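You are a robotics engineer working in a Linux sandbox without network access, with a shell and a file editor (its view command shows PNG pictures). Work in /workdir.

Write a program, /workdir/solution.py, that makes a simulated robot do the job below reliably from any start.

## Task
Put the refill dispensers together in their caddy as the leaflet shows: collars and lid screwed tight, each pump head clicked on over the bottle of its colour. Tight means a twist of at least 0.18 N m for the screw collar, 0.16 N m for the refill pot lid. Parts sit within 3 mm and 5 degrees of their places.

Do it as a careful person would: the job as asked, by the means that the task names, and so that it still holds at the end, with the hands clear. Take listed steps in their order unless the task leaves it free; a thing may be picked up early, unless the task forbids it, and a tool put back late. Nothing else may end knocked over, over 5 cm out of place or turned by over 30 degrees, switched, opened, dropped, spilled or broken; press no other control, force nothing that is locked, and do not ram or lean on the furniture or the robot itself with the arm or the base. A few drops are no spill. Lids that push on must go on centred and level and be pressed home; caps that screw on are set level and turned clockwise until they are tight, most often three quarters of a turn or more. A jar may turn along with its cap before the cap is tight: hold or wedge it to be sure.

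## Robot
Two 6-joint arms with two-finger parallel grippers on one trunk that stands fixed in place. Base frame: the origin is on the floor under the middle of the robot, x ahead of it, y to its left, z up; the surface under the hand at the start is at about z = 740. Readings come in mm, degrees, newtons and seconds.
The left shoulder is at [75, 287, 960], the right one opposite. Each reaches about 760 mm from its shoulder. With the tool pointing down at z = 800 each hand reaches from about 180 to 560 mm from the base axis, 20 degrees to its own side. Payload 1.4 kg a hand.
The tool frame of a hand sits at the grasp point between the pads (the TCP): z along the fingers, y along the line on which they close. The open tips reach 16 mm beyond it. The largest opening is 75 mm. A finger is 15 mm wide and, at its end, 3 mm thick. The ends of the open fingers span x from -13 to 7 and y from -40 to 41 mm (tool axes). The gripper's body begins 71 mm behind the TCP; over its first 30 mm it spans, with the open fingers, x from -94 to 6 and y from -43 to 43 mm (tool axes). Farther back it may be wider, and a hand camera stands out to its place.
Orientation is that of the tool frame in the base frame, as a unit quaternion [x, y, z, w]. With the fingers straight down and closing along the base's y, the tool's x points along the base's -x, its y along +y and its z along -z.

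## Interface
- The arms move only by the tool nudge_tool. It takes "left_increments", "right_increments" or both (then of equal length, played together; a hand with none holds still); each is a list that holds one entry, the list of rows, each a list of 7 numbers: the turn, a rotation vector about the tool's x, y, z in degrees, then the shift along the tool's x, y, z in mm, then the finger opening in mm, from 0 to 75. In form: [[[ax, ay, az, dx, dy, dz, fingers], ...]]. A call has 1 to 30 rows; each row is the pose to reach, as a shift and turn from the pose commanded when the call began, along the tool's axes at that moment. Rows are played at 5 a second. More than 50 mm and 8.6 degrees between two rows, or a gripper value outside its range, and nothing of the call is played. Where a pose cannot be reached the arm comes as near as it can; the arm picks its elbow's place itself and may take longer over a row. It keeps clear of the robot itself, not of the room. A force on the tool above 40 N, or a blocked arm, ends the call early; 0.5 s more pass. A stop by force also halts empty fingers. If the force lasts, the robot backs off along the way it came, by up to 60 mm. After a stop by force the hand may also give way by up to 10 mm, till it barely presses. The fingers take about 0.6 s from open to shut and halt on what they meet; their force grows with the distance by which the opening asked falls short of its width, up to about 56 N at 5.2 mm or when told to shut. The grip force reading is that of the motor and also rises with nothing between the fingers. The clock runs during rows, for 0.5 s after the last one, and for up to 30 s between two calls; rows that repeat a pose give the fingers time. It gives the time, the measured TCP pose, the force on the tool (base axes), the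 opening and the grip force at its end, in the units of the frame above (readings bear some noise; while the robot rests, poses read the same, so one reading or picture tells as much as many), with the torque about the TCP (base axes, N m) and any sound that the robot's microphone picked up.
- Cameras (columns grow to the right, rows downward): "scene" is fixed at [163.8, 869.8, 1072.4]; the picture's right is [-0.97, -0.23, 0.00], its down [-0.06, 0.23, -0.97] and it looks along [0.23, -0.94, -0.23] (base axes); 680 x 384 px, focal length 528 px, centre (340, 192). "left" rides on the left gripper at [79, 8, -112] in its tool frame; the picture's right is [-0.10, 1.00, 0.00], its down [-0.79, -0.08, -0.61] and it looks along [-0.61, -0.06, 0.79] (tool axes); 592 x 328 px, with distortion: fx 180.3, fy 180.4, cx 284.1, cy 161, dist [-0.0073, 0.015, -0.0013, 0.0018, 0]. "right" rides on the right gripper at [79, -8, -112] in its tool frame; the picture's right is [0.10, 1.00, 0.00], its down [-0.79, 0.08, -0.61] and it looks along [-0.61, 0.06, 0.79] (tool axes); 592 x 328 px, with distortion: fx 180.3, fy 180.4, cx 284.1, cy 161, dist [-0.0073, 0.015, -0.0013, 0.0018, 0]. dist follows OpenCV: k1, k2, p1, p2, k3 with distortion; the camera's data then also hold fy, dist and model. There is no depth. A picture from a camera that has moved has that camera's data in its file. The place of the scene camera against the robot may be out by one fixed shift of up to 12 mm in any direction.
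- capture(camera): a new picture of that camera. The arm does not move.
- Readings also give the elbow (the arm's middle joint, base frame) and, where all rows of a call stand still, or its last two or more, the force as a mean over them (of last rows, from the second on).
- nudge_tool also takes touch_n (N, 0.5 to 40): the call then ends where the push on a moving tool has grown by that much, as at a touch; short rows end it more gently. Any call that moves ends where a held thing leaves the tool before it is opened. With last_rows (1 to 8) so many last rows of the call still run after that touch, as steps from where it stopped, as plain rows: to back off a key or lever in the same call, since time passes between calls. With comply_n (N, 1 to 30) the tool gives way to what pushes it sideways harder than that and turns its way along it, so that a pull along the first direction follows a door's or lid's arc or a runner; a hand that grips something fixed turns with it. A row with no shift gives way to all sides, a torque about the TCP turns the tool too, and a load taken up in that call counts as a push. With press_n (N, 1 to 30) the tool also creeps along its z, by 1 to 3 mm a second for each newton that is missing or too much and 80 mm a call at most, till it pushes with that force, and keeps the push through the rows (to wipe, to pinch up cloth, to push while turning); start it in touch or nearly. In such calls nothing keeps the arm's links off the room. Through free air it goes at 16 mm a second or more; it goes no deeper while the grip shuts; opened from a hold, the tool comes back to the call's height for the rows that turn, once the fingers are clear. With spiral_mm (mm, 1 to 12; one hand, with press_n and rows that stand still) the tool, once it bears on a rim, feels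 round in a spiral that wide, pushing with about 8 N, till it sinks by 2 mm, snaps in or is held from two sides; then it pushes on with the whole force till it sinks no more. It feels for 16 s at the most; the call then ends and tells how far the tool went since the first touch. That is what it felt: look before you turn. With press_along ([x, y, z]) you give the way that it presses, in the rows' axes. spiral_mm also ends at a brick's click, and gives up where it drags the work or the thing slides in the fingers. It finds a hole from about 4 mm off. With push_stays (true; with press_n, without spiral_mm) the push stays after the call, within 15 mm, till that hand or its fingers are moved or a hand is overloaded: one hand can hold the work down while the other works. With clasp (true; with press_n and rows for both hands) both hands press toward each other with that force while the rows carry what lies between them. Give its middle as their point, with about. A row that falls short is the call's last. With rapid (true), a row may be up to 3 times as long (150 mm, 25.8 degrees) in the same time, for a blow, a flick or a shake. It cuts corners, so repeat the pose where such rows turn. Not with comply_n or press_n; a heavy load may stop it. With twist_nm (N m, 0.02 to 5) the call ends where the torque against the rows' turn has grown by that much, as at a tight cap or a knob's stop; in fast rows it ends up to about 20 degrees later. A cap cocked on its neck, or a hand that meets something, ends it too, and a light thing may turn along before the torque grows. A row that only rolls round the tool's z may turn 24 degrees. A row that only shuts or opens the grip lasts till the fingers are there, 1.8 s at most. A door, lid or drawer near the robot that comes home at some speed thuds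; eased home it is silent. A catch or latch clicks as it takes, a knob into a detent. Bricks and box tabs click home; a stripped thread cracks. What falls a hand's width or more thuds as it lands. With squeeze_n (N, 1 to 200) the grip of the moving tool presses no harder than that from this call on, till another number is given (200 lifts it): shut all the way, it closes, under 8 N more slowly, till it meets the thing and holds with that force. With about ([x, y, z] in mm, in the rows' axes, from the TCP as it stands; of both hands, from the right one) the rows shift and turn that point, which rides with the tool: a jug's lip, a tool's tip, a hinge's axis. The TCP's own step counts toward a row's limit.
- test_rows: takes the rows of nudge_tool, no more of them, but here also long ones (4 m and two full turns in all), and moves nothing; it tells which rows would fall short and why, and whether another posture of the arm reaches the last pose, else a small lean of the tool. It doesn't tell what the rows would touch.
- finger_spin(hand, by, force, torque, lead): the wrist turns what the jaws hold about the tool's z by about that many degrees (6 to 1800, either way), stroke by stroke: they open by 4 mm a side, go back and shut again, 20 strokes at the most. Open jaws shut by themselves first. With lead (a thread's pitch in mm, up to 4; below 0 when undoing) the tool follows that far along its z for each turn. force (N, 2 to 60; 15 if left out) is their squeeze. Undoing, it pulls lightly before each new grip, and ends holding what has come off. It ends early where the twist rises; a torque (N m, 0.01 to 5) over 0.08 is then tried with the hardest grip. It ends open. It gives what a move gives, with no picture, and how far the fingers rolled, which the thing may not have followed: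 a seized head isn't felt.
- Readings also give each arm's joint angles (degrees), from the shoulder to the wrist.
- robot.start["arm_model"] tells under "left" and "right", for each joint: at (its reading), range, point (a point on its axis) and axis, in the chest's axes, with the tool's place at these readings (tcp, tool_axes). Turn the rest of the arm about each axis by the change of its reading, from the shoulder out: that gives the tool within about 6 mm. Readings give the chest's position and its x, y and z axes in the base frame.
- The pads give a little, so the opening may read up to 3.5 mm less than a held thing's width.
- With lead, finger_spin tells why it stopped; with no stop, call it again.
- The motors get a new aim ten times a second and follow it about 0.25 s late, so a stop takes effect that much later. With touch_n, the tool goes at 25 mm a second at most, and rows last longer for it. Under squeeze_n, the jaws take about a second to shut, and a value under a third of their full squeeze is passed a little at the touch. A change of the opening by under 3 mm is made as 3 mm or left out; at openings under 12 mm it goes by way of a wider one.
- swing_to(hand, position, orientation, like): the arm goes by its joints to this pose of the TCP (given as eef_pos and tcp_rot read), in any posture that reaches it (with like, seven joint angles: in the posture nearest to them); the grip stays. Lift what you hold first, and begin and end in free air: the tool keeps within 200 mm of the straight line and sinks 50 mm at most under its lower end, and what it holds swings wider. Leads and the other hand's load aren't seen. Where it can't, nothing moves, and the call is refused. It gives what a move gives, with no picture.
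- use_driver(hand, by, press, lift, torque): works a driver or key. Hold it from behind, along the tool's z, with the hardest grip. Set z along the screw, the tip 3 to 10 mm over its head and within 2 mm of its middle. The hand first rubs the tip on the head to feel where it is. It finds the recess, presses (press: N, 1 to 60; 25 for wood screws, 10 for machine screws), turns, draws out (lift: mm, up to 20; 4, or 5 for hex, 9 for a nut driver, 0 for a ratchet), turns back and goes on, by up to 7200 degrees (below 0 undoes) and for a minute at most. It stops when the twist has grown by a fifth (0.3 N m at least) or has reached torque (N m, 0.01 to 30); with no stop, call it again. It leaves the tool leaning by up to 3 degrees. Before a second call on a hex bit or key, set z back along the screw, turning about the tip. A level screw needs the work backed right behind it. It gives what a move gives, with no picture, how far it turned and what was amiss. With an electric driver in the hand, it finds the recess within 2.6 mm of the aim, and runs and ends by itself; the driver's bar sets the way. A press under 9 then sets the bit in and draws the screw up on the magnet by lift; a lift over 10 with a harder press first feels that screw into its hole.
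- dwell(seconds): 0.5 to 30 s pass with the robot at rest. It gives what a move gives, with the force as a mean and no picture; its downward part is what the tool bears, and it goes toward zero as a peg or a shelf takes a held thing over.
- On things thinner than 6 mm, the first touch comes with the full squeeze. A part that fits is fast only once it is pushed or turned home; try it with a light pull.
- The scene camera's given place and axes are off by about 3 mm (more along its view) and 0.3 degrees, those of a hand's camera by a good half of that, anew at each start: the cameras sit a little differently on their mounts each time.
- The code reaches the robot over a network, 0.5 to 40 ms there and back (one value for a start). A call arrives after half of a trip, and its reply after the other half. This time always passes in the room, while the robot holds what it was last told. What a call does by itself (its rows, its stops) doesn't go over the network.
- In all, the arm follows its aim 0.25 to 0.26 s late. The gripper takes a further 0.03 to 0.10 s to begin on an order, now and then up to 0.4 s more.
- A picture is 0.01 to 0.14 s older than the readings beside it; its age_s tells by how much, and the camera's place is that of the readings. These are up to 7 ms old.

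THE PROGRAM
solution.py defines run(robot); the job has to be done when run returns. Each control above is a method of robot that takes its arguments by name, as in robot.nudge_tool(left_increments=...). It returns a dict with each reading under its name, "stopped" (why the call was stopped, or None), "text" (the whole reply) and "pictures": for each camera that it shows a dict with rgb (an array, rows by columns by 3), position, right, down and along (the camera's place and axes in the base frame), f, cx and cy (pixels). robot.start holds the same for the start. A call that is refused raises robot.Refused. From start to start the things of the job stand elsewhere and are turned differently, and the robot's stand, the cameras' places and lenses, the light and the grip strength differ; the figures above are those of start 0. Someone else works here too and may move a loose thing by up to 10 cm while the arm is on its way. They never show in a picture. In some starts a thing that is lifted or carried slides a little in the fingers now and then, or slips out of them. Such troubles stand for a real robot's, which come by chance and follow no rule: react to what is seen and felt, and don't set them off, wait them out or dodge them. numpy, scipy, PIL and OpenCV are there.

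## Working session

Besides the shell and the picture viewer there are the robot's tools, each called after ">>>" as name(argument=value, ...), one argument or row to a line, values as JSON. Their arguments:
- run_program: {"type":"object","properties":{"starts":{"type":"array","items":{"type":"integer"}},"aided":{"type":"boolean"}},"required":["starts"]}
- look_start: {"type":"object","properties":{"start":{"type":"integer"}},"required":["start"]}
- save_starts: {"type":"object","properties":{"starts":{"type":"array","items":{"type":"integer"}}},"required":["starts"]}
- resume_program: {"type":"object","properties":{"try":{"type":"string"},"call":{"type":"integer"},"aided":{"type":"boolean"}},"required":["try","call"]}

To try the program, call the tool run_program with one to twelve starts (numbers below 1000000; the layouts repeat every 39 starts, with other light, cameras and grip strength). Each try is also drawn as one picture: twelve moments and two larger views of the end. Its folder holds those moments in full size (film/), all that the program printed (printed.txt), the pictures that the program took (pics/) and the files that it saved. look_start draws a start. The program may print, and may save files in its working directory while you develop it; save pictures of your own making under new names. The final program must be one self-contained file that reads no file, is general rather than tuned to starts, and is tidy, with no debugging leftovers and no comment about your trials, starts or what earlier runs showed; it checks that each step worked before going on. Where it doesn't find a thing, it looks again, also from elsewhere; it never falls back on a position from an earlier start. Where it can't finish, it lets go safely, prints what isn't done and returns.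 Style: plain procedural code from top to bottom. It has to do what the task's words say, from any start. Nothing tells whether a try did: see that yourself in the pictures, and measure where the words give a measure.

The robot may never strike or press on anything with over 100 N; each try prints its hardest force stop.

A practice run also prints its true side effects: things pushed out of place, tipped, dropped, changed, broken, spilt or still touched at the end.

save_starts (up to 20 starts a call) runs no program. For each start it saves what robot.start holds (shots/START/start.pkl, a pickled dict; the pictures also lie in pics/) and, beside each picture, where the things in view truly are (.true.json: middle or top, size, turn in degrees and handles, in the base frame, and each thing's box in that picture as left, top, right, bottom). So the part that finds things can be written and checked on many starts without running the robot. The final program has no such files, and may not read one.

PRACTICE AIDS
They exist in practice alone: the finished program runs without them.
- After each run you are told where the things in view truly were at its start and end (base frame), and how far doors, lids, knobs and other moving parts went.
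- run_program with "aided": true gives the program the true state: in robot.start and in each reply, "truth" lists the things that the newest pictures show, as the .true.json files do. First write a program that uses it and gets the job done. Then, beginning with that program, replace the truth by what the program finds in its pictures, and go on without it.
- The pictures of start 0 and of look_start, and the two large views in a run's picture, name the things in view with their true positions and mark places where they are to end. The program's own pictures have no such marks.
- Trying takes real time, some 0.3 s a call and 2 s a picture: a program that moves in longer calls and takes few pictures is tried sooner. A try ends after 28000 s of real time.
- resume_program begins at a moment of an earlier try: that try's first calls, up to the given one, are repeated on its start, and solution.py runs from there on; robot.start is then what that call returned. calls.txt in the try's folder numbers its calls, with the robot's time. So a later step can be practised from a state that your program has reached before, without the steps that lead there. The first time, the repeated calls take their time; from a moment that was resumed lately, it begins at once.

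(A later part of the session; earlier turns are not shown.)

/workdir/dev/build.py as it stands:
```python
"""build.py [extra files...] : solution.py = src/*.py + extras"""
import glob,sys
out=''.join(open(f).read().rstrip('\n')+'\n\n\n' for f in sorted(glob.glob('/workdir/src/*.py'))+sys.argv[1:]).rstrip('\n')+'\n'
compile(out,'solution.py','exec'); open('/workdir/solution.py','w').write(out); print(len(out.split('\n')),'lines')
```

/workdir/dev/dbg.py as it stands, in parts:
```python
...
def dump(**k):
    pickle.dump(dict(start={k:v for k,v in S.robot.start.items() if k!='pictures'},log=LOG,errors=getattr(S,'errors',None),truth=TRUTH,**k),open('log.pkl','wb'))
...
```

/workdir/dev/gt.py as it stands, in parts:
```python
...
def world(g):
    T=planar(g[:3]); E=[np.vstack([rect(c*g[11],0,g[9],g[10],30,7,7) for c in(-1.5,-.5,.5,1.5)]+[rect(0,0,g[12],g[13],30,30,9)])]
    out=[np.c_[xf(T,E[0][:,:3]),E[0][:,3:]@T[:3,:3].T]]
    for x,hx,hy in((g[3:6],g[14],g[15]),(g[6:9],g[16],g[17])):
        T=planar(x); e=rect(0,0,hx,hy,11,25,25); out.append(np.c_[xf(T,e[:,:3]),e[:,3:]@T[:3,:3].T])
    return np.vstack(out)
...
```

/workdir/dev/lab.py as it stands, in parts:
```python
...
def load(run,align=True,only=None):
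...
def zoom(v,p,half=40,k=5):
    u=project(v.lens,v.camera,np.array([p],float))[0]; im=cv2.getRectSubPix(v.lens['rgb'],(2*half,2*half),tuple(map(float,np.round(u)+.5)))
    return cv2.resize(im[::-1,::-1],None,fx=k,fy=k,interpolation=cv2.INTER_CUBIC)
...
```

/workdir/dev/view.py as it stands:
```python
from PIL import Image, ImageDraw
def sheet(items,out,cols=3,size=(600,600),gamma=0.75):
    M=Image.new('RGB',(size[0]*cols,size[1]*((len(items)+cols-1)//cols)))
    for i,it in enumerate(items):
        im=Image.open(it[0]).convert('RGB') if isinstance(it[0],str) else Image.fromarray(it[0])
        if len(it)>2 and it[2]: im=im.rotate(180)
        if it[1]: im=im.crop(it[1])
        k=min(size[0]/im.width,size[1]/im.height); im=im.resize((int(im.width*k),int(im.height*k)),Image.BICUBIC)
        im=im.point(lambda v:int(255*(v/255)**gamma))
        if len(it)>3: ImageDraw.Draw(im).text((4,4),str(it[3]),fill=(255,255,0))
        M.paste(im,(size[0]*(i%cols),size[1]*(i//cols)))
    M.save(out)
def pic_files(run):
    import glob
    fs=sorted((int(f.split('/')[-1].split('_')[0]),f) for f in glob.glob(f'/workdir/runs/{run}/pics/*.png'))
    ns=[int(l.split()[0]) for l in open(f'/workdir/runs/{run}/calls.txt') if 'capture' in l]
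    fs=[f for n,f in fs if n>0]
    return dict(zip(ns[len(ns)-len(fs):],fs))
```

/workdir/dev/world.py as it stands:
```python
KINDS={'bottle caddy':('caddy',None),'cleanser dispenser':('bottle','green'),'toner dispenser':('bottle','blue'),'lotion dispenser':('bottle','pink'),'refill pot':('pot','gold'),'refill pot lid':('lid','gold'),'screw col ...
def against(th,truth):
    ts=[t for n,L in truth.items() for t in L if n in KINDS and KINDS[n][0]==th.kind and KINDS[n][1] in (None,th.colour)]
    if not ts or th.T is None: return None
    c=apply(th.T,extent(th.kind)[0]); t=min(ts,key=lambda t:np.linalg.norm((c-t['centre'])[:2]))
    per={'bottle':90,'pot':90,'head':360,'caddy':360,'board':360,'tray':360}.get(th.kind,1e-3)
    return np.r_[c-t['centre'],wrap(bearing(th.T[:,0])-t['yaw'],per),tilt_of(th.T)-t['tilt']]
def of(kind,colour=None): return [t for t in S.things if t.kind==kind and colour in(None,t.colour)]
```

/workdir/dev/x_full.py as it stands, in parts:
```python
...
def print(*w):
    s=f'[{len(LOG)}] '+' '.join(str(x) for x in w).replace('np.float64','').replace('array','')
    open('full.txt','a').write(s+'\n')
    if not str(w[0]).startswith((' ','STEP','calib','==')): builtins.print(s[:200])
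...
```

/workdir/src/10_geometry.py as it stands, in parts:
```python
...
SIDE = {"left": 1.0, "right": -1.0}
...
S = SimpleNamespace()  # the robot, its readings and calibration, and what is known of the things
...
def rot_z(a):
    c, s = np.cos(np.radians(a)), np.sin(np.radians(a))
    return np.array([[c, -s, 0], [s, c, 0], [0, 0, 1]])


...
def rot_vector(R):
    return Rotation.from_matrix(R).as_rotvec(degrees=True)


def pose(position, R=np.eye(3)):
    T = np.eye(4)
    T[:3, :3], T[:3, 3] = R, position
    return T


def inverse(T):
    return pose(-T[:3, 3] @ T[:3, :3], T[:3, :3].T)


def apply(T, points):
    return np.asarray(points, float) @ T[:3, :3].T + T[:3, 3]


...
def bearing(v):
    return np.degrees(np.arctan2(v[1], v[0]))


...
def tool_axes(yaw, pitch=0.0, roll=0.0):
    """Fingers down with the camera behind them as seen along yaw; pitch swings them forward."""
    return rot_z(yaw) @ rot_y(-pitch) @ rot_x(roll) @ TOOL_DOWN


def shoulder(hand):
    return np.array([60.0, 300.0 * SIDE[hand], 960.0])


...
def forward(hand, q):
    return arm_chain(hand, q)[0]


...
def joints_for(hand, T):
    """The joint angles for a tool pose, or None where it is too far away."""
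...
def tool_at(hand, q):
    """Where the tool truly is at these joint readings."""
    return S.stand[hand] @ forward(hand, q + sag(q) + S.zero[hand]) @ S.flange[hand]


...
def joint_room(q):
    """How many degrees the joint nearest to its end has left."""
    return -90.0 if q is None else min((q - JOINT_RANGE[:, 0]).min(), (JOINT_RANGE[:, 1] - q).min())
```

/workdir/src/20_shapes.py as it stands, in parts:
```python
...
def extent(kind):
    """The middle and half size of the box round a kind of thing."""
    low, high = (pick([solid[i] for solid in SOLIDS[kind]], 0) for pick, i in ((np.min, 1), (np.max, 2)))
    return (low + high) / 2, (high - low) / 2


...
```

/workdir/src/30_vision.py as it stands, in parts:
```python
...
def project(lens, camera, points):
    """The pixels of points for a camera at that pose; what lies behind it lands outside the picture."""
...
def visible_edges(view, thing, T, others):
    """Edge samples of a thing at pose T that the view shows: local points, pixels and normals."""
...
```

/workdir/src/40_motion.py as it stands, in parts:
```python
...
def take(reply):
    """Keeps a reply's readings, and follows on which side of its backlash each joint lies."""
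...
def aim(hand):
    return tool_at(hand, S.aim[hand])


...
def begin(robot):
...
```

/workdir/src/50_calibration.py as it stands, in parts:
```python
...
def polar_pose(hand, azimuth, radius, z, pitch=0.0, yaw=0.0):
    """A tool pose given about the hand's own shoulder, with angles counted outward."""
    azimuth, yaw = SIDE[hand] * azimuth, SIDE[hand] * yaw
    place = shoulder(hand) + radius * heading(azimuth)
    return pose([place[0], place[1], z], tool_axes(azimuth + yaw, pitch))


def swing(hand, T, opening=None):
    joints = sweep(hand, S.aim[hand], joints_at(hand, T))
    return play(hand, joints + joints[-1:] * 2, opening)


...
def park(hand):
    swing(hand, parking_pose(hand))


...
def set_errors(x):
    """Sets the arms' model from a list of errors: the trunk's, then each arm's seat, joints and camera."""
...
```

```bash
cd /workdir; export OMP_NUM_THREADS=1 OPENBLAS_NUM_THREADS=1; python3 - <<'E'
import pickle
D=pickle.load(open('runs/023_start9/log.pkl','rb'))
l=[l for l in D['log'] if l['call']=='capture'][60]
for t in l['truth'][:6]: print(t)
print(l.keys())
E
cat > tmp/s.py <<'E'
exec(open('/workdir/dev/lab.py').read()); exec(open('/workdir/dev/world.py').read())
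for run in sys.argv[1:]:
    D=pickle.load(open(f'/workdir/runs/{run}/log.pkl','rb')); L=D['log']
    S.zero={};S.stand={};S.flange={}; set_errors(D['errors'])
    caps=[l for l in L if l['call']=='capture']
    ca=[t for t in caps[-1]['things'] if t[1]=='caddy']
    # offset between my frame and the truth
    offs=[]
    for c in caps[28:]:
        for t in c['things']:
            if t[1]=='caddy' and t[4] is None:
                tr=[u for u in c['truth'] if u['name']=='bottle caddy']
                if tr: offs.append(apply(t[3],extent('caddy')[0])-tr[0]['centre'])
    off=np.median(offs,0); off[2]=0
    prev=None; last=None
    for i,c in enumerate(caps):
        held=[t for t in c['things'] if t[4] is not None]
        if not held: last=None; continue
        num,kind,col,_,H,_=held[0]; h=c['args']['camera']
        def rel(c):
            T=tool_at(h,c['q'][h]); ce=apply(T@H,extent(kind)[0])
            tr=min((t for t in c['truth'] if KINDS.get(t['name'],(0,))[0]==kind),key=lambda t:np.linalg.norm(t['centre']-ce),default=None)
            if tr is None or np.linalg.norm(tr['centre']-ce)>40: return None
            return apply(inverse(T),tr['centre']+off),tr['tilt'],T,tr
        a=rel(caps[i-1]) if last is None else last; b=rel(c)
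        if a and b:
            d=b[0]-a[0]
            if np.linalg.norm(d)>1.6 or abs(b[1]-a[1])>3: print(run[-7:],c['n'],kind,'first' if last is None else 'later','tool d',d.round(1),'down in tool',(-b[2][2,:3]).round(2),'tilt',a[1],b[1],'centre in tool',a[0].round(0))
        last=b or last
E
python3 tmp/s.py 023_start{0,1,3,9,10,20}
```

```text
{'name': 'bottle caddy', 'centre': [308.0, 29.0, 755.0], 'size': [256.0, 76.0, 30.0], 'yaw': 89.0, 'tilt': 0, 'foot_top_z': [740.0, 770.0]}
{'name': 'cleanser dispenser', 'centre': [307.0, -64.0, 795.0], 'size': [40.0, 40.0, 94.0], 'yaw': 90.0, 'tilt': 0, 'foot_top_z': [748.0, 842.0]}
{'name': 'pump insert', 'centre': [432.0, -190.0, 812.0], 'size': [22.0, 22.0, 109.0], 'yaw': -95.0, 'tilt': 0, 'foot_top_z': [758.0, 867.0]}
{'name': 'toner dispenser', 'centre': [308.0, -2.0, 795.0], 'size': [40.0, 40.0, 94.0], 'yaw': 89.0, 'tilt': 0, 'foot_top_z': [748.0, 842.0]}
{'name': 'pump insert', 'centre': [427.0, -260.0, 812.0], 'size': [22.0, 22.0, 109.0], 'yaw': -95.0, 'tilt': 0, 'foot_top_z': [758.0, 867.0]}
{'name': 'lotion dispenser', 'centre': [290.0, 241.0, 795.0], 'size': [40.0, 40.0, 94.0], 'yaw': -79.0, 'tilt': 0, 'foot_top_z': [748.0, 842.0]}
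dict_keys(['call', 'args', 'stopped', 'text', 'taken', 'truth', 'pictures', 'things', 'q', 'opening', 'n'])
_start0 101 pot later tool d [-0.5  2.3 -0.5] down in tool [0.01 0.01 1.  ] tilt 0 1 centre in tool [ 1. -3. 13.]
_start0 128 bottle later tool d [-2.1  2.6  3.2] down in tool [-0.    0.01  1.  ] tilt 1 3 centre in tool [ 2. -2. 13.]
_start0 153 bottle later tool d [-6.4  1.   0.9] down in tool [ 0.25 -0.    0.97] tilt 1 0 centre in tool [ 8. -1. 12.]
_start0 187 bottle later tool d [-4.5 -0.8 -0.3] down in tool [0.26 0.   0.97] tilt 1 0 centre in tool [ 7.  1. 13.]
_start0 214 insert later tool d [ 2.1 -0.7 -0.6] down in tool [0.02 0.01 1.  ] tilt 1 6 centre in tool [ 1.  1. 46.]
_start1 85 caddy later tool d [-0.2  2.   0.1] down in tool [ 0.11 -0.02  0.99] tilt 2 2 centre in tool [ 2. -1. 16.]
_start1 110 pot later tool d [-2.2 -0.1  0.4] down in tool [-0.   -0.01  1.  ] tilt 1 0 centre in tool [ 4.  0. 15.]
_start1 133 bottle later tool d [-3.8  0.8  1. ] down in tool [0.37 0.   0.93] tilt 1 1 centre in tool [9. 2. 9.]
_start1 172 bottle later tool d [-5.1 -0.5  2.5] down in tool [0.25 0.01 0.97] tilt 0 0 centre in tool [ 8.  1. 12.]
_start1 198 bottle later tool d [-1.5 -6.8  2.9] down in tool [ 0.49 -0.    0.87] tilt 1 3 centre in tool [9. 6. 9.]
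_start1 234 insert later tool d [ 3.2 -6.  -1.2] down in tool [0.25 0.   0.97] tilt 1 1 centre in tool [ 6.  4. 48.]
_start1 258 insert later tool d [ 4.4 -4.5 -1.1] down in tool [0.25 0.01 0.97] tilt 1 2 centre in tool [ 4.  3. 47.]
_start1 299 insert later tool d [ 4.6 -3.9 -1. ] down in tool [0.26 0.   0.97] tilt 0 0 centre in tool [ 6.  2. 46.]
_start1 329 collar later tool d [ 0.2  3.2 -0.5] down in tool [-0.13 -0.    0.99] tilt 1 0 centre in tool [-2. -5. 10.]
_start1 398 collar later tool d [-2.5 -6.1  1.3] down in tool [0.5  0.   0.87] tilt 1 0 centre in tool [6. 5. 9.]
_start1 475 collar first tool d [0.2 0.1 1.8] down in tool [ 0.37 -0.01  0.93] tilt 0 1 centre in tool [-6.  2. 14.]
_start1 478 collar later tool d [ 7.3 -3.9 -4.8] down in tool [0.38 0.   0.93] tilt 1 0 centre in tool [-6.  2. 16.]
_start1 550 head later tool d [ 1.7  6.3 -0. ] down in tool [ 0.12 -0.    0.99] tilt 1 1 centre in tool [ 5. -0.  9.]
_start1 574 head later tool d [-0.6  4.5  0.7] down in tool [-0. -0.  1.] tilt 0 0 centre in tool [-9. -5.  8.]
_start1 612 head later tool d [ 2.4 -4.  -0. ] down in tool [0.   0.01 1.  ] tilt 2 2 centre in tool [ 4. -0.  8.]
_start1 646 head later tool d [ 4.7  1.6 -1.5] down in tool [ 0.26 -0.01  0.97] tilt 1 0 centre in tool [4. 3. 9.]
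_start1 669 head later tool d [ 3.7  2.7 -0.3] down in tool [ 0.14 -0.01  0.99] tilt 1 1 centre in tool [-10.  -5.  10.]
_start1 708 lid later tool d [-3.4  0.4  0.4] down in tool [0. 0. 1.] tilt 0 0 centre in tool [ 6.  2. 11.]
_start3 78 caddy later tool d [-2.4 -0.8  0.6] down in tool [ 0.11 -0.02  0.99] tilt 2 2 centre in tool [ 3.  1. 13.]
_start3 97 pot later tool d [-0.2  7.5  0.7] down in tool [-0.13 -0.    0.99] tilt 0 1 centre in tool [ 0. -7. 13.]
_start3 127 bottle later tool d [-7.6 -0.6  1.4] down in tool [ 0.1  -0.    0.99] tilt 2 0 centre in tool [ 5.  2. 11.]
_start3 155 bottle later tool d [-1.5 -7.8  0.7] down in tool [ 0.26 -0.    0.97] tilt 0 0 centre in tool [ 3.  8. 13.]
_start3 184 bottle later tool d [-5.2 -4.3  1.3] down in tool [ 0.25 -0.    0.97] tilt 1 0 centre in tool [ 8.  4. 10.]
_start3 219 insert later tool d [ 5.4 -5.5 -1.5] down in tool [ 0.24 -0.    0.97] tilt 1 1 centre in tool [ 3.  3. 47.]
_start3 249 insert later tool d [ 5.5 -3.  -1.3] down in tool [ 0.24 -0.    0.97] tilt 0 1 centre in tool [ 2.  2. 46.]
_start3 276 insert later tool d [ 6.2 -2.2 -1.7] down in tool [0.54 0.01 0.84] tilt 0 10 centre in tool [12.  2. 48.]
_start9 107 pot later tool d [-3.3  3.2 -0.2] down in tool [-0. -0.  1.] tilt 0 0 centre in tool [ 2. -3. 13.]
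_start9 136 bottle later tool d [3.  0.1 5.4] down in tool [0.   0.01 1.  ] tilt 1 3 centre in tool [-4. -0. 13.]
_start9 166 bottle later tool d [ 3.6  3.4 -1.2] down in tool [0.26 0.01 0.97] tilt 1 0 centre in tool [-1. -3. 13.]
_start9 192 bottle later tool d [ 3.1  0.9 -0.9] down in tool [0.   0.01 1.  ] tilt 1 0 centre in tool [-4. -2. 13.]
_start9 226 insert later tool d [-3.5 -0.4  0.2] down in tool [ 0.12 -0.    0.99] tilt 1 1 centre in tool [10.  0. 47.]
_start9 253 insert later tool d [-3.5  0.1  1. ] down in tool [ 0.25 -0.01  0.97] tilt 1 0 centre in tool [14. -0. 43.]
_start9 282 insert later tool d [-2.4 -0.   1.1] down in tool [ 0.3  -0.01  0.95] tilt 1 3 centre in tool [12.  0. 44.]
_start9 314 collar later tool d [ 1.2 -2.5 -0. ] down in tool [-0. -0.  1.] tilt 0 0 centre in tool [1. 2. 9.]
_start9 386 collar later tool d [0.3 4.5 0.1] down in tool [0.12 0.01 0.99] tilt 1 3 centre in tool [-0. -4.  8.]
_start9 391 collar later tool d [ 0.4 -0.2 -0.6] down in tool [0.42 0.01 0.91] tilt 3 21 centre in tool [0. 0. 9.]
_start9 406 collar later tool d [ 1.8  0.7 -1. ] down in tool [0.43 0.01 0.9 ] tilt 21 25 centre in tool [1. 0. 8.]
_start9 429 collar later tool d [-0.5 -2.2  0.3] down in tool [ 0.12 -0.01  0.99] tilt 1 1 centre in tool [-1.  2.  7.]
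_start9 527 collar later tool d [-4.4  2.2  6.9] down in tool [ 0.25 -0.    0.97] tilt 1 1 centre in tool [ 4. -2.  7.]
_start9 600 head later tool d [-5.7  2.1  0.7] down in tool [0.12 0.   0.99] tilt 0 0 centre in tool [11. -5.  6.]
_start9 620 head later tool d [ 2.8  2.  -1. ] down in tool [0.13 0.   0.99] tilt 0 0 centre in tool [ 5. -3.  7.]
_start9 643 head later tool d [ 0.9  3.7 -0. ] down in tool [0.02 0.02 1.  ] tilt 0 1 centre in tool [-9. -5.  7.]
_start9 713 head later tool d [-2.2  0.3  1.4] down in tool [ 0.5  -0.    0.87] tilt 1 0 centre in tool [-8. -1. 13.]
_start9 736 head later tool d [ 1.1 -0.2 -1.2] down in tool [ 0.49 -0.    0.87] tilt 1 0 centre in tool [-11.  -1.  14.]
_start9 759 head later tool d [-1.9 -0.7  0.5] down in tool [ 0.37 -0.01  0.93] tilt 0 1 centre in tool [-5. -1. 11.]
_start9 799 head later tool d [-1.1 -1.5  0.3] down in tool [-0.12  0.01  0.99] tilt 0 0 centre in tool [10. -2. 10.]
_start9 835 lid later tool d [2.6 2.9 1.1] down in tool [-0.   -0.01  1.  ] tilt 0 0 centre in tool [-3. -4. 10.]
start10 77 caddy later tool d [-3.  -4.4 -0.8] down in tool [0.12 0.01 0.99] tilt 2 1 centre in tool [ 3.  4. 14.]
start10 100 pot later tool d [2.1 9.5 4. ] down in tool [-0.   -0.01  1.  ] tilt 1 1 centre in tool [ 1. -8. 14.]
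start10 125 bottle later tool d [-5.8 -3.8  1.8] down in tool [ 0.12 -0.01  0.99] tilt 1 1 centre in tool [ 5.  5. 12.]
start10 159 bottle later tool d [-6.8 -4.5  2.7] down in tool [0.25 0.   0.97] tilt 1 0 centre in tool [ 9.  5. 10.]
start10 190 bottle later tool d [-2.6 -8.9  3.1] down in tool [ 0.5  -0.    0.87] tilt 1 1 centre in tool [ 9.  8. 11.]
start10 225 insert later tool d [ 5.2 -9.3 -1.5] down in tool [0.26 0.   0.97] tilt 1 0 centre in tool [ 3.  9. 48.]
start10 261 insert later tool d [ 5.7 -9.9 -2.3] down in tool [ 0.27 -0.    0.96] tilt 1 1 centre in tool [ 4.  9. 49.]
start10 289 insert later tool d [ 7.2 -6.3 -2.9] down in tool [0.26 0.   0.97] tilt 0 0 centre in tool [ 3.  6. 50.]
start10 321 collar first tool d [-0.7  0.3  1.7] down in tool [0.13 0.01 0.99] tilt 0 2 centre in tool [ 4.  9. 17.]
start10 324 collar later tool d [ -4.2 -10.1   0.8] down in tool [ 0.14 -0.01  0.99] tilt 2 0 centre in tool [ 3.  9. 19.]
start10 400 collar later tool d [-3.6 -9.4  0.6] down in tool [ 0.12 -0.    0.99] tilt 0 1 centre in tool [2. 8. 9.]
start10 471 collar first tool d [ 1.  -1.4  1.1] down in tool [0.49 0.01 0.87] tilt 0 1 centre in tool [ 9. 10.  6.]
start10 474 collar later tool d [-4.9 -9.2  2.5] down in tool [0.49 0.01 0.87] tilt 1 0 centre in tool [10.  9.  7.]
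start10 557 head later tool d [  0.4 -10.4   1.5] down in tool [-0.59 -0.02  0.81] tilt 0 14 centre in tool [ 7.  6. 12.]
start10 583 head later tool d [ 1.8  5.1 -8.1] down in tool [-0.64  0.24  0.73] tilt 14 14 centre in tool [ 7. -4. 13.]
start10 617 head first tool d [1.1 0.  1.3] down in tool [-0.   -0.02  1.  ] tilt 1 1 centre in tool [-11.  -5.   8.]
start10 619 head later tool d [-2.9  5.4 -0.3] down in tool [-0.02 -0.02  1.  ] tilt 1 2 centre in tool [-9. -5.  9.]
start10 623 head later tool d [-1.  -1.6 -3.1] down in tool [-0.02 -0.03  1.  ] tilt 2 5 centre in tool [-12.   0.   9.]
start20 79 caddy later tool d [ 0.1  1.8 -0.5] down in tool [ 0.12 -0.02  0.99] tilt 2 1 centre in tool [ 2. -2. 15.]
start20 98 pot later tool d [ 5.8 -8.7 -0.4] down in tool [-0.   -0.01  1.  ] tilt 1 1 centre in tool [-3.  9. 16.]
start20 132 bottle later tool d [-11.1  -1.5   0.2] down in tool [0.12 0.01 0.99] tilt 0 1 centre in tool [ 8.  2. 12.]
start20 164 bottle later tool d [-8.1 -7.9  2. ] down in tool [0.26 0.   0.97] tilt 0 0 centre in tool [10.  9. 10.]
start20 191 bottle later tool d [-12.9   1.7   2.6] down in tool [0.26 0.   0.96] tilt 0 1 centre in tool [16. -3.  9.]
start20 213 bottle later tool d [ 3.1  4.8 -1.2] down in tool [0.26 0.   0.96] tilt 1 1 centre in tool [ 3. -1. 11.]
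start20 230 bottle later tool d [-3.7 -3.8  0.8] down in tool [0.26 0.   0.97] tilt 1 0 centre in tool [ 7.  3. 12.]
start20 260 insert later tool d [ 7.8 -6.2 -1.8] down in tool [0.13 0.01 0.99] tilt 1 0 centre in tool [-6.  7. 50.]
start20 297 insert later tool d [ 9.3 -1.9 -1.7] down in tool [0.12 0.   0.99] tilt 1 1 centre in tool [-5.  4. 48.]
start20 326 insert later tool d [ 8.  -3.5 -2. ] down in tool [ 0.25 -0.    0.97] tilt 1 1 centre in tool [ 3.  4. 47.]
start20 364 collar later tool d [ 1.5  4.9 -1. ] down in tool [0.13 0.   0.99] tilt 1 0 centre in tool [-3. -4. 15.]
start20 445 collar later tool d [-2.5  9.8 -1.2] down in tool [-0.38  0.01  0.93] tilt 0 1 centre in tool [ 1. -9. 11.]
start20 523 collar later tool d [ 8.2 -9.7 -0.2] down in tool [-0.02  0.01  1.  ] tilt 0 1 centre in tool [-9. 11. 10.]
start20 599 head later tool d [10.1 -5.9  0.2] down in tool [-0.   -0.01  1.  ] tilt 0 0 centre in tool [-3.  2.  8.]
start20 639 head later tool d [ -1.9 -11.7  -0.6] down in tool [ 0. -0.  1.] tilt 1 1 centre in tool [11.  9.  8.]
start20 680 head later tool d [ 4.6 -3.   0.3] down in tool [-0.  0.  1.] tilt 0 0 centre in tool [1. 1. 9.]
start20 709 lid later tool d [-6.6  2.2 -0.5] down in tool [-0.01  0.01  1.  ] tilt 0 0 centre in tool [9. 0. 9.]
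```

```bash
cd /workdir; export OMP_NUM_THREADS=1 OPENBLAS_NUM_THREADS=1; cat >> dev/world.py <<'E'
def alignment(D):
    """true frame -> my frame, from the things as they were just before being gripped"""
    caps=[l for l in D['log'] if l['call']=='capture']; P=[];Q=[]
    for c,d in zip(caps,caps[1:]):
        for t,u in zip(c['things'],d['things']):
            if t[4] is None and u[4] is not None and t[3] is not None or (t[1]=='caddy' and t[4] is None and c['n']%5==0 and c['n']>100):
                ce=apply(t[3],extent(t[1])[0]); tr=[x['centre'] for x in c['truth'] if KINDS.get(x['name'],(0,))[0]==t[1] and np.linalg.norm(x['centre']-ce)<28]
                if tr: P.append(tr[0]); Q.append(ce)
    P=np.array(P);Q=np.array(Q); w=np.ones(len(P))
    for _ in range(6):
        p=(P*w[:,None]).sum(0)/w.sum(); q=(Q*w[:,None]).sum(0)/w.sum(); a=P-p;b=Q-q
        yaw=np.degrees(np.arctan2((w*(a[:,0]*b[:,1]-a[:,1]*b[:,0])).sum(),(w*(a[:,:2]*b[:,:2]).sum(1)).sum()))
        A=pose((q-rot_z(yaw)@p)*[1,1,0],rot_z(yaw)); r=np.linalg.norm((apply(A,P)-Q)[:,:2],axis=1); w=1/(1+(r/1.5)**2)
    return A,np.median(r)
E
python3 - <<'E'
import re
s=open('tmp/s.py').read()
a=s.index("    ca=[t"); b=s.index("    prev=None")
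s=s[:a]+"    A,res=alignment(D); print(run,A[:2,3],bearing(A[:,0]),res)\n"+s[b:]
s=s.replace("tr['centre']+off","apply(A,tr['centre'])").replace("np.linalg.norm(d)>1.6","np.linalg.norm(d)>2.4").replace("np.linalg.norm(t['centre']-ce)","np.linalg.norm(apply(A,t['centre'])-ce)")
open('tmp/s.py','w').write(s)
E
python3 tmp/s.py 023_start{0,1,3,9,10,20}
```

```text
023_start0 [-9.49  1.57] -0.6028501508987033 0.6943416643305688
_start0 128 bottle later tool d [0.5 1.5 3.2] down in tool [-0.    0.01  1.  ] tilt 1 3 centre in tool [-1. -1. 13.]
_start0 214 insert later tool d [ 0.9 -0.1 -0.4] down in tool [0.02 0.01 1.  ] tilt 1 6 centre in tool [ 3.  1. 46.]
023_start1 [-3.98 -1.19] -0.824588122516859 1.1164111766092526
_start1 234 insert later tool d [-0.2 -2.6 -0.2] down in tool [0.25 0.   0.97] tilt 1 1 centre in tool [11.  1. 47.]
_start1 258 insert later tool d [ 0.4 -2.5 -0. ] down in tool [0.25 0.01 0.97] tilt 1 2 centre in tool [ 8.  1. 46.]
_start1 478 collar later tool d [ 0.6 -2.7 -2.1] down in tool [0.38 0.   0.93] tilt 1 0 centre in tool [ 0.  0. 13.]
023_start3 [3.33 5.45] -1.137874239217671 0.7348263358441071
_start3 127 bottle later tool d [-0.9  2.2  0.6] down in tool [ 0.1  -0.    0.99] tilt 2 0 centre in tool [-0. -1. 12.]
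_start3 155 bottle later tool d [-2.4 -1.3  1. ] down in tool [ 0.26 -0.    0.97] tilt 0 0 centre in tool [ 4.  1. 12.]
_start3 276 insert later tool d [ 1.1 -0.2  0.5] down in tool [0.54 0.01 0.84] tilt 0 10 centre in tool [16. -1. 46.]
023_start9 [ 5.74 -0.59] 0.8430892238006952 0.9753995164149138
_start9 136 bottle later tool d [-1.2  0.5  5.4] down in tool [0.   0.01 1.  ] tilt 1 3 centre in tool [-1. -0. 13.]
_start9 166 bottle later tool d [-1.   3.  -0.1] down in tool [0.26 0.01 0.97] tilt 1 0 centre in tool [ 3. -2. 12.]
_start9 226 insert later tool d [ 0.3 -2.8 -0.3] down in tool [ 0.12 -0.    0.99] tilt 1 1 centre in tool [ 4.  2. 47.]
_start9 391 collar later tool d [ 0.4 -0.4 -0.5] down in tool [0.42 0.01 0.91] tilt 3 21 centre in tool [-0.  0.  9.]
_start9 406 collar later tool d [-0.9  0.7  0.3] down in tool [0.43 0.01 0.9 ] tilt 21 25 centre in tool [ 0. -0.  8.]
_start9 527 collar later tool d [ 0.7 -2.5  5.6] down in tool [ 0.25 -0.    0.97] tilt 1 1 centre in tool [-1.  3.  8.]
023_start10 [-5.35  3.77] -1.4767188399730504 1.2153431981875955
start10 100 pot later tool d [2.6 2.5 4. ] down in tool [-0.   -0.01  1.  ] tilt 1 1 centre in tool [-2. -1. 14.]
start10 261 insert later tool d [-0.4 -2.4 -0.5] down in tool [ 0.27 -0.    0.96] tilt 1 1 centre in tool [11.  1. 47.]
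start10 557 head later tool d [-0.2  0.6  0.7] down in tool [-0.59 -0.02  0.81] tilt 0 14 centre in tool [ 6. -3. 12.]
start10 583 head later tool d [ 3.2 -1.6 -5.4] down in tool [-0.64  0.24  0.73] tilt 14 14 centre in tool [ 6. -2. 12.]
start10 623 head later tool d [ 1.7  0.1 -3. ] down in tool [-0.02 -0.03  1.  ] tilt 2 5 centre in tool [-10.  -1.   9.]
023_start20 [-5.45  2.36] -1.8680011099240073 0.7641092999762078
start20 260 insert later tool d [-0.4 -2.4 -0.8] down in tool [0.13 0.01 0.99] tilt 1 0 centre in tool [ 5.  4. 49.]
start20 639 head later tool d [-2.6  0.3 -0.7] down in tool [ 0. -0.  1.] tilt 1 1 centre in tool [11. -2.  8.]
```

```bash
cd /workdir; export OMP_NUM_THREADS=1 OPENBLAS_NUM_THREADS=1; python3 tmp/h.py collar,head,lid,insert 023_start{0,1,3,9,10,20} | cut -c1-200
```

```text
_start1 237 insert fwd/side/z [-0.1 -0.2  0.8] tilt 0 0 pitch 15 [array([-1.,  0.])] t28.6 d19.3 d14.1 
_start1 266 insert fwd/side/z [ 1.6 -0.   0.4] tilt 2 0 pitch 15 [array([1., 1.])] t30.0 w26.6 d16.1 d14.6 
_start1 303 insert fwd/side/z [-2.   0.1  0.3] tilt 1 0 pitch 16 [array([-3.,  0.])] t28.9 w24.1 d15.8 d14.2 
_start1 332 collar fwd/side/z [ 0.6 -0.6 -0.2] tilt 0 0 pitch 8 [array([ 1., -1.])] t92.6 w89.2 d88.4 
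_start1 402 collar fwd/side/z [-2.2  0.2  0. ] tilt 1 0 pitch 30 [array([0., 0.])] t92.3 w88.0 d87.7 
_start1 481 collar fwd/side/z [-2.7  0.2  0.8] tilt 0 0 pitch 23 [array([0., 0.])] t92.4 w87.7 d87.3 
_start1 576 head fwd/side/z [-0.9 -0.6  0.4] tilt 0 0 pitch 0 [array([0., 0.])] t121.1 w119.6 p118.1 p115.9 p111.2* 
_start1 614 head fwd/side/z [ 0.1 -0.8 -0.5] tilt 2 0 pitch 0 [array([0., 0.])] t120.6 w119.8 p118.0 p115.7 p111.1* 
_start1 671 head fwd/side/z [-0.   0.6  0.2] tilt 0 0 pitch 8 [array([1., 1.])] t121.0 w119.9 w119.9 p117.9 p115.2 p110.8* 
_start1 710 lid fwd/side/z [ 0.1 -1.5 -0.1] tilt 0 0 pitch 0 [] t54.1 w51.1 d50.2 
_start3 222 insert fwd/side/z [ 0.1  1.2 -1.2] tilt 1 1 pitch 14 [array([0., 1.])] t29.7 w26.2 d16.6 d15.1 
_start3 252 insert fwd/side/z [ 0.9  1.4 -1.8] tilt 1 0 pitch 15 [array([1., 1.])] t28.9 d17.3 d15.4 
_start9 230 insert fwd/side/z [0.1 1.2 0.1] tilt 0 0 pitch 7 [array([-1.,  1.])] t31.5 w27.8 d18.6 d14.0 
_start9 257 insert fwd/side/z [-0.6  1.1  0.4] tilt 0 0 pitch 15 [array([0., 1.])] t30.6 w25.8 d16.3 d14.2 
_start9 286 insert fwd/side/z [-5.1  0.3  7.4] tilt 3 0 pitch 17 [array([-5., -3.])] t29.6 w29.3 w26.9 d15.3 d10.8 
_start9 317 collar fwd/side/z [ 0.2 -0.3  0. ] tilt 1 0 pitch 1 [array([-1., -1.])] t94.2 w88.5 d88.1 
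_start9 391 collar fwd/side/z [-12.7  -0.7  12. ] tilt 21 0 pitch 25 [array([ 0., -1.])] t94.6 w94.2 w94.4 w94.4 tle: it does not go in
_start9 439 collar fwd/side/z [-1.   0.3 -0.1] tilt 1 0 pitch 6 [array([-1., -1.])] t90.8 d87.7 
_start9 530 collar fwd/side/z [-0.6  1.4 -1.4] tilt 1 0 pitch 15 [array([-1.,  0.])] t89.5 d89.4 
_start9 603 head fwd/side/z [-1.9  2.1  1.1] tilt 0 0 pitch 7 [array([0., 0.])] t121.4 w121.3 w121.5 p120.8 p120.6 p120.2 p119.6 : it does not click on
_start9 645 head fwd/side/z [-3.4  0.5  3.1] tilt 2 0 pitch 2 [array([0., 0.])] t120.3 w120.1 w120.2 p119.7 p119.5 p118.9 p118.5 : it does not click on
_start9 683 head fwd/side/z [-2.3  0.9  1.8] tilt 2 0 pitch 2 [array([0., 0.])] t120.7 w119.0 p117.8 p115.5 p111.6* 
_start9 719 head fwd/side/z [-3.4 -0.4  1.2] tilt 1 0 pitch 29 [array([-1.,  0.])] t122.3 w121.9 w122.1 p121.3 p120.6 p119.8 p117.4 : it does not click on
_start9 763 head fwd/side/z [-2.3 -1.   0.2] tilt 1 0 pitch 22 [array([ 0., -1.])] t121.5 w119.6 p118.3 p115.9 p111.6* 
_start9 806 head fwd/side/z [-2.2 -1.   0.1] tilt 0 0 pitch 7 [array([0., 1.])] t120.6 w119.6 w119.6 p117.8 p115.2 p111.5* 
_start9 842 lid fwd/side/z [-0.1 -0.6  0.1] tilt 1 0 pitch 0 [] t52.5 w50.3 d49.1 
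start10 228 insert fwd/side/z [-2.   0.4 -0.5] tilt 1 0 pitch 16 [array([-2.,  0.])] t29.5 w26.8 d17.6 d15.4 
start10 264 insert fwd/side/z [ 1.4 -0.1 -1.2] tilt 1 0 pitch 16 [array([2., 1.])] t30.2 w25.6 d17.2 d15.7 
start10 293 insert fwd/side/z [ 0.1  0.1 -0.6] tilt 1 0 pitch 15 [array([0., 0.])] t31.2 w25.2 d15.9 d14.4 
start10 328 collar fwd/side/z [-0.2 -0.1 -1.9] tilt 1 0 pitch 7 [array([ 0., -1.])] t92.9 w89.7 d89.3 
start10 403 collar fwd/side/z [-0.2  0.2  0. ] tilt 1 0 pitch 7 [array([ 1., -1.])] t96.4 w88.8 d88.2 
start10 477 collar fwd/side/z [-0.6  0.2  0.1] tilt 0 0 pitch 30 [array([ 0., -1.])] t93.8 w93.5 w88.3 d88.0 
start10 564 head fwd/side/z [ 0.3 -5.8  1.3] tilt 14 0 pitch 36 [array([0., 0.])] t123.2 w122.7 w123.2 p120.8 p119.4 p118.5  stopped: out of reach
start20 264 insert fwd/side/z [ 0.3  0.4 -0.4] tilt 0 0 pitch 8 [array([0., 0.])] t29.2 w27.6 d16.7 d14.4 
start20 300 insert fwd/side/z [-0.6 -0.9 -0.2] tilt 1 0 pitch 8 [array([-1., -1.])] t27.8 d17.5 d14.6 
start20 334 insert fwd/side/z [ 0.1  0.6 -0.8] tilt 1 0 pitch 15 [array([-1.,  1.])] t30.7 w24.7 d14.7 
start20 369 collar fwd/side/z [-1.  -0.1 -1.4] tilt 0 0 pitch 7 [array([ 0., -1.])] t93.2 w88.9 d88.5 
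start20 448 collar fwd/side/z [ 0.7  0.6 -0.1] tilt 0 0 pitch 23 [array([ 0., -1.])] t88.6 d87.1 
start20 527 collar fwd/side/z [-0.1 -0.7  0. ] tilt 0 0 pitch 1 [array([-1.,  0.])] t89.3 d87.8 
start20 602 head fwd/side/z [-0.8  0.1 -0.3] tilt 0 0 pitch 0 [array([-1., -1.])] t121.5 w119.9 p118.2 p115.6 p111.1* 
start20 643 head fwd/side/z [-1.2 -0.5  0.8] tilt 0 0 pitch 0 [array([ 0., -1.])] t120.3 w119.9 p117.6 p114.8 p110.8* 
start20 682 head fwd/side/z [-1.  -0.1 -0.3] tilt 1 0 pitch 0 [array([0., 0.])] t120.8 w118.9 p116.8 p114.3 p109.7* 
start20 711 lid fwd/side/z [ 0.  -0.4 -0.9] tilt 0 0 pitch 1 [] t52.7 d49.9 
```

```bash
cd /workdir; export OMP_NUM_THREADS=1 OPENBLAS_NUM_THREADS=1; for r in 0 1 3 9 10 20; do echo == $r; grep -E ' (load|shut) ' runs/023_start$r/full.txt | awk '{printf "%s ", $0; if ($2=="shut") printf "\n"; else printf "\n"}' | grep load | awk '{k=$3; printf "%s%s:%s:%s ", (k!=p?"\n"k" ":""), $1,$4,$5; p=k}'; echo; done
```

```text
== 0

caddy [79]:135:0.93 [81]:135:0.96 
pot [99]:87:0.92 [101]:87:0.86 [103]:87:0.85 
bottle [126]:103:0.95 [128]:110:0.84 [131]:110:0.83 [151]:101:0.88 [153]:101:0.87 [156]:101:0.85 [185]:100:0.75 [187]:99:0.88 [191]:100:0.88 
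insert [212]:41:0.86 [214]:39:0.84 
== 1

caddy [82]:135:0.97 [85]:135:0.96 
pot [108]:89:0.98 [110]:89:0.99 [112]:89:1.0 
bottle [131]:99:0.84 [133]:98:0.8 [140]:98:0.83 [170]:101:0.94 [172]:101:0.86 [176]:101:0.86 [196]:97:0.83 [198]:100:0.81 [205]:100:0.84 
insert [232]:56:0.8 [234]:62:0.8 [237]:32:0.68 [256]:49:0.79 [258]:58:0.87 [266]:28:0.58 [297]:48:0.69 [299]:54:0.85 [303]:24:0.76 
collar [326]:45:0.69 [329]:45:0.68 [332]:44:0.66 [396]:45:0.89 [398]:51:0.92 [402]:51:0.98 [475]:48:0.9 [478]:48:0.98 [481]:48:0.96 
head [548]:28:0.66 [550]:28:0.78 [571]:35:0.84 [574]:35:0.96 [576]:35:0.96 [609]:28:0.53 [612]:27:0.64 [614]:28:0.72 [644]:28:0.67 [646]:28:0.76 [667]:26:0.88 [669]:28:0.92 [671]:28:0.87 
lid [706]:28:1.0 [708]:28:1.0 [710]:28:1.0 
== 3

caddy [76]:134:0.94 [78]:134:0.95 
pot [95]:89:0.98 [97]:89:0.99 [99]:89:1.0 
bottle [125]:96:0.91 [127]:96:0.88 [132]:96:0.95 [152]:99:0.91 [155]:99:0.87 [157]:99:0.87 [181]:98:0.9 [184]:98:0.92 [191]:98:0.91 
insert [217]:49:0.65 [219]:49:0.71 [222]:21:0.6 [247]:46:0.76 [249]:47:0.88 [252]:17:0.79 [274]:64:0.71 [276]:62:0.87 
== 9

caddy [80]:134:0.98 [82]:134:0.96 
pot [105]:90:0.96 [107]:90:0.91 [109]:90:0.99 
bottle [134]:96:0.98 [136]:101:0.96 [138]:101:0.99 [164]:92:0.82 [166]:92:0.85 [170]:92:0.84 [190]:95:0.96 [192]:95:0.98 [199]:95:0.97 
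insert [224]:46:0.82 [226]:45:0.89 [230]:16:0.91 [251]:46:0.92 [253]:46:0.91 [257]:17:0.88 [280]:48:0.93 [282]:48:0.93 [286]:18:0.79 
collar [312]:47:0.73 [314]:47:0.81 [317]:47:0.81 [383]:47:0.97 [386]:49:0.91 [391]:50:0.78 [406]:50:0.75 [427]:46:0.93 [429]:46:0.8 [439]:46:0.72 [524]:45:0.95 [527]:49:1.0 [530]:49:0.94 
head [597]:22:0.64 [600]:20:0.81 [603]:21:0.79 [620]:23:0.85 [641]:24:0.77 [643]:23:0.94 [645]:23:0.89 [659]:23:0.93 [674]:23:0.94 [676]:23:1.0 [683]:23:0.99 [711]:23:1.0 [713]:24:0.85 [719]:23:0.92 [736]:23:0.89 [757]:25:0.87 [759]:25:1.0 [763]:26:0.92 [796]:30:0.8 [799]:30:0.9 [806]:29:0.77 
lid [833]:28:0.93 [835]:28:0.93 [842]:28:1.0 
== 10

caddy [75]:134:0.95 [77]:133:0.9 
pot [98]:87:0.96 [100]:92:0.99 [102]:92:0.97 
bottle [123]:103:0.92 [125]:103:0.9 [128]:103:0.92 [157]:98:0.95 [159]:97:0.87 [163]:97:0.91 [188]:100:0.92 [190]:101:0.91 [197]:100:0.9 
insert [223]:48:0.69 [225]:46:0.85 [228]:16:0.84 [259]:52:0.87 [261]:51:0.91 [264]:18:0.67 [287]:49:0.65 [289]:50:0.96 [293]:20:0.76 
collar [321]:50:0.83 [324]:50:0.96 [328]:50:0.95 [397]:46:0.96 [400]:46:0.99 [403]:46:0.83 [471]:51:0.91 [474]:51:0.9 [477]:51:0.98 
head [554]:48:0.51 [557]:48:0.4 [564]:48:0.35 [583]:47:0.51 [617]:35:0.53 [619]:35:0.46 [623]:38:0.44 
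== 20

caddy [77]:135:0.95 [79]:134:0.98 
pot [96]:91:1.0 [98]:91:0.95 [100]:91:0.95 
bottle [130]:97:0.97 [132]:97:0.87 [134]:98:0.93 [161]:97:0.83 [164]:96:0.85 [168]:96:0.86 [189]:99:0.9 [191]:100:0.84 [198]:99:0.9 [213]:99:0.81 [228]:98:0.88 [230]:97:0.9 [232]:99:0.91 
insert [258]:51:0.85 [260]:49:0.76 [264]:17:0.88 [295]:47:0.62 [297]:45:0.84 [300]:15:0.87 [324]:52:0.82 [326]:51:0.96 [334]:22:0.94 
collar [362]:50:0.57 [364]:50:0.91 [369]:50:0.8 [442]:46:0.98 [445]:46:0.96 [448]:46:0.91 [520]:46:0.97 [523]:46:1.0 [527]:46:0.94 
head [596]:28:0.81 [599]:27:0.85 [602]:27:0.74 [635]:29:0.77 [639]:28:0.8 [643]:28:0.78 [677]:29:0.89 [680]:28:0.76 [682]:28:0.9 
lid [707]:28:0.91 [709]:28:0.96 [711]:28:0.96 
```

```bash
cd /workdir; export OMP_NUM_THREADS=1 OPENBLAS_NUM_THREADS=1; rm -f tmp/a.png; cat > tmp/v.py <<'E'
"""v.py run:n,n ... : held thing overlays (pose as known BEFORE the picture)"""
exec(open('/workdir/dev/lab.py').read())
it=[]
for a in sys.argv[1:]:
    run,ns=a.split(':'); ns=[int(n) for n in ns.split(',')]
    D,V=load(run,False,ns)
    for v in V:
        held=[t for t in v.things if t[4] is not None]
        T=tool_at(v.hand,v.q)
        if held: kind=held[0][1]; P=T@held[0][4]
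        else:
            t=min((t for t in v.things if t[3] is not None),key=lambda t:np.linalg.norm(apply(t[3],extent(t[1])[0]*[0,0,1.6])-T[:3,3])); kind=t[1]; P=t[3]
        th=SimpleNamespace(kind=kind); c=apply(P,extent(kind)[0])
        half=45 if kind in('insert','bottle') else 30
        it.append((zoom(v,c,half,4*45/half),None,False,f'{run[-7:]} {v.n}'))
        im=v.lens['rgb']; k=4*45/half; z=zoom(v,c,half,k).copy(); u=np.round(project(v.lens,v.camera,np.array([c]))[0])+.5
        _,uv,_=visible_edges(v,th,P,[])
        for p in uv: cv2.circle(z,tuple(np.round((half-(p-u))*k-.5).astype(int)),1,(255,0,0),-1)
        it.append((z,None,False,''))
sheet(it,'/workdir/tmp/a.png',4,(360,360),.75)
E
python3 tmp/v.py 023_start0:212,214 023_start3:274,276 023_start9:282,286
```

```text
(no output)
```

View /workdir/tmp/a.png

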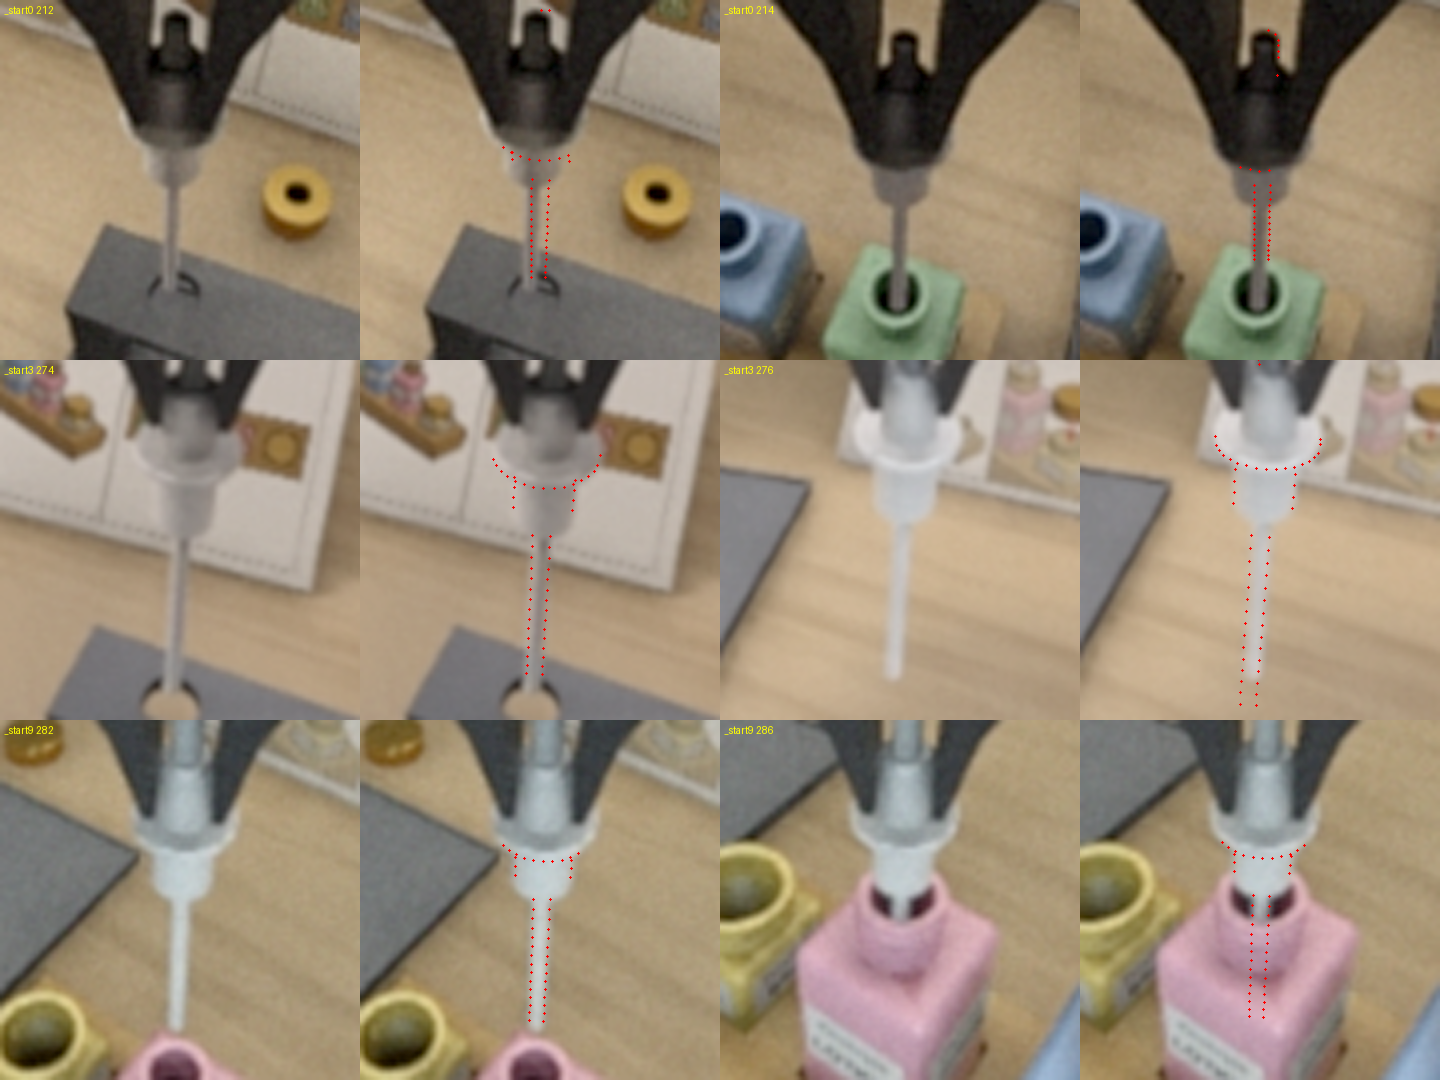

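```bash
cd /workdir; export OMP_NUM_THREADS=1 OPENBLAS_NUM_THREADS=1; cat > dev/x5.py <<'E'
def run(robot):
    begin(robot); rng=np.random.default_rng(1); out=[]
    for h in SIDE: park(h)
    def rows_for(h,qs):
        back=inverse(forward(h,S.aim[h]))
        return [[*rot_vector(D[:3,:3]).tolist(),*D[:3,3].tolist(),75.0] for D in (back@forward(h,q) for q in qs)]
    h='right'; n=0
    while n<260:
        y=rng.uniform(-250,150); z=rng.uniform(770,1080); yaw=rng.uniform(-110,110); pitch=rng.uniform(-15,55)
        Ts=[pose([x,y,z],tool_axes(bearing(np.array([330,y,0])-shoulder(h))+yaw,pitch)) for x in np.linspace(440,150,30)]
        qs=[q for q in (joints_for(h,T) for T in Ts) if joint_room(q)>2]
        if len(qs)<10: continue
        try: r=robot.test_rows(right_increments=[rows_for(h,qs)])
        except robot.Refused as e: print('refused',e); continue
        n+=1; out.append((qs,r['text']))
        if n<6: print([x for x in r['text'].split('\n') if not x.startswith(('time','left_','right_','chest'))])
    pickle.dump(out,open('probe.pkl','wb'))
    # resync test
    T=pose([330,-60,900],tool_axes(-20,36)); 
    print(joints_for(h,T))
    def show(tag,r): take(r); print(tag,np.array(r[h+'_eef_pos']),S.q[h],r['time'],[x[:260] for x in r['text'].split('\n') if not x.startswith(('time','left_','right_','chest'))])
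    swing(h,polar_pose(h,-40,330,950)); show('a',S.reading); print(S.aim[h])
    r=robot.nudge_tool(right_increments=[[[0,0,0,0,0,-45*k,75] for k in range(1,9)]]); show('up',r)
    r=robot.nudge_tool(right_increments=[[[0,0,0,0,0,30,75]]*2]); show('down',r)
    for k in range(3):
        q=S.q[h].copy()+[0,0,0,0,0,5*k]; T=forward(h,q)
        try:
            r=robot.swing_to(hand=h,position=T[:3,3].tolist(),orientation=Rotation.from_matrix(T[:3,:3]).as_quat().tolist(),like=np.insert(q,2,0).tolist()); show('swing',r); print(q)
        except robot.Refused as e: print('refused',e)
        S.aim[h]=q; swing(h,polar_pose(h,-40,330,950)); show('back',S.reading); print(S.aim[h])
        r=robot.nudge_tool(right_increments=[[[0,0,0,0,0,-45*k,75] for k in range(1,9)]]); show('up',r)
E
python3 dev/build.py dev/dbg.py dev/x5.py
```

```text
1959 lines
```

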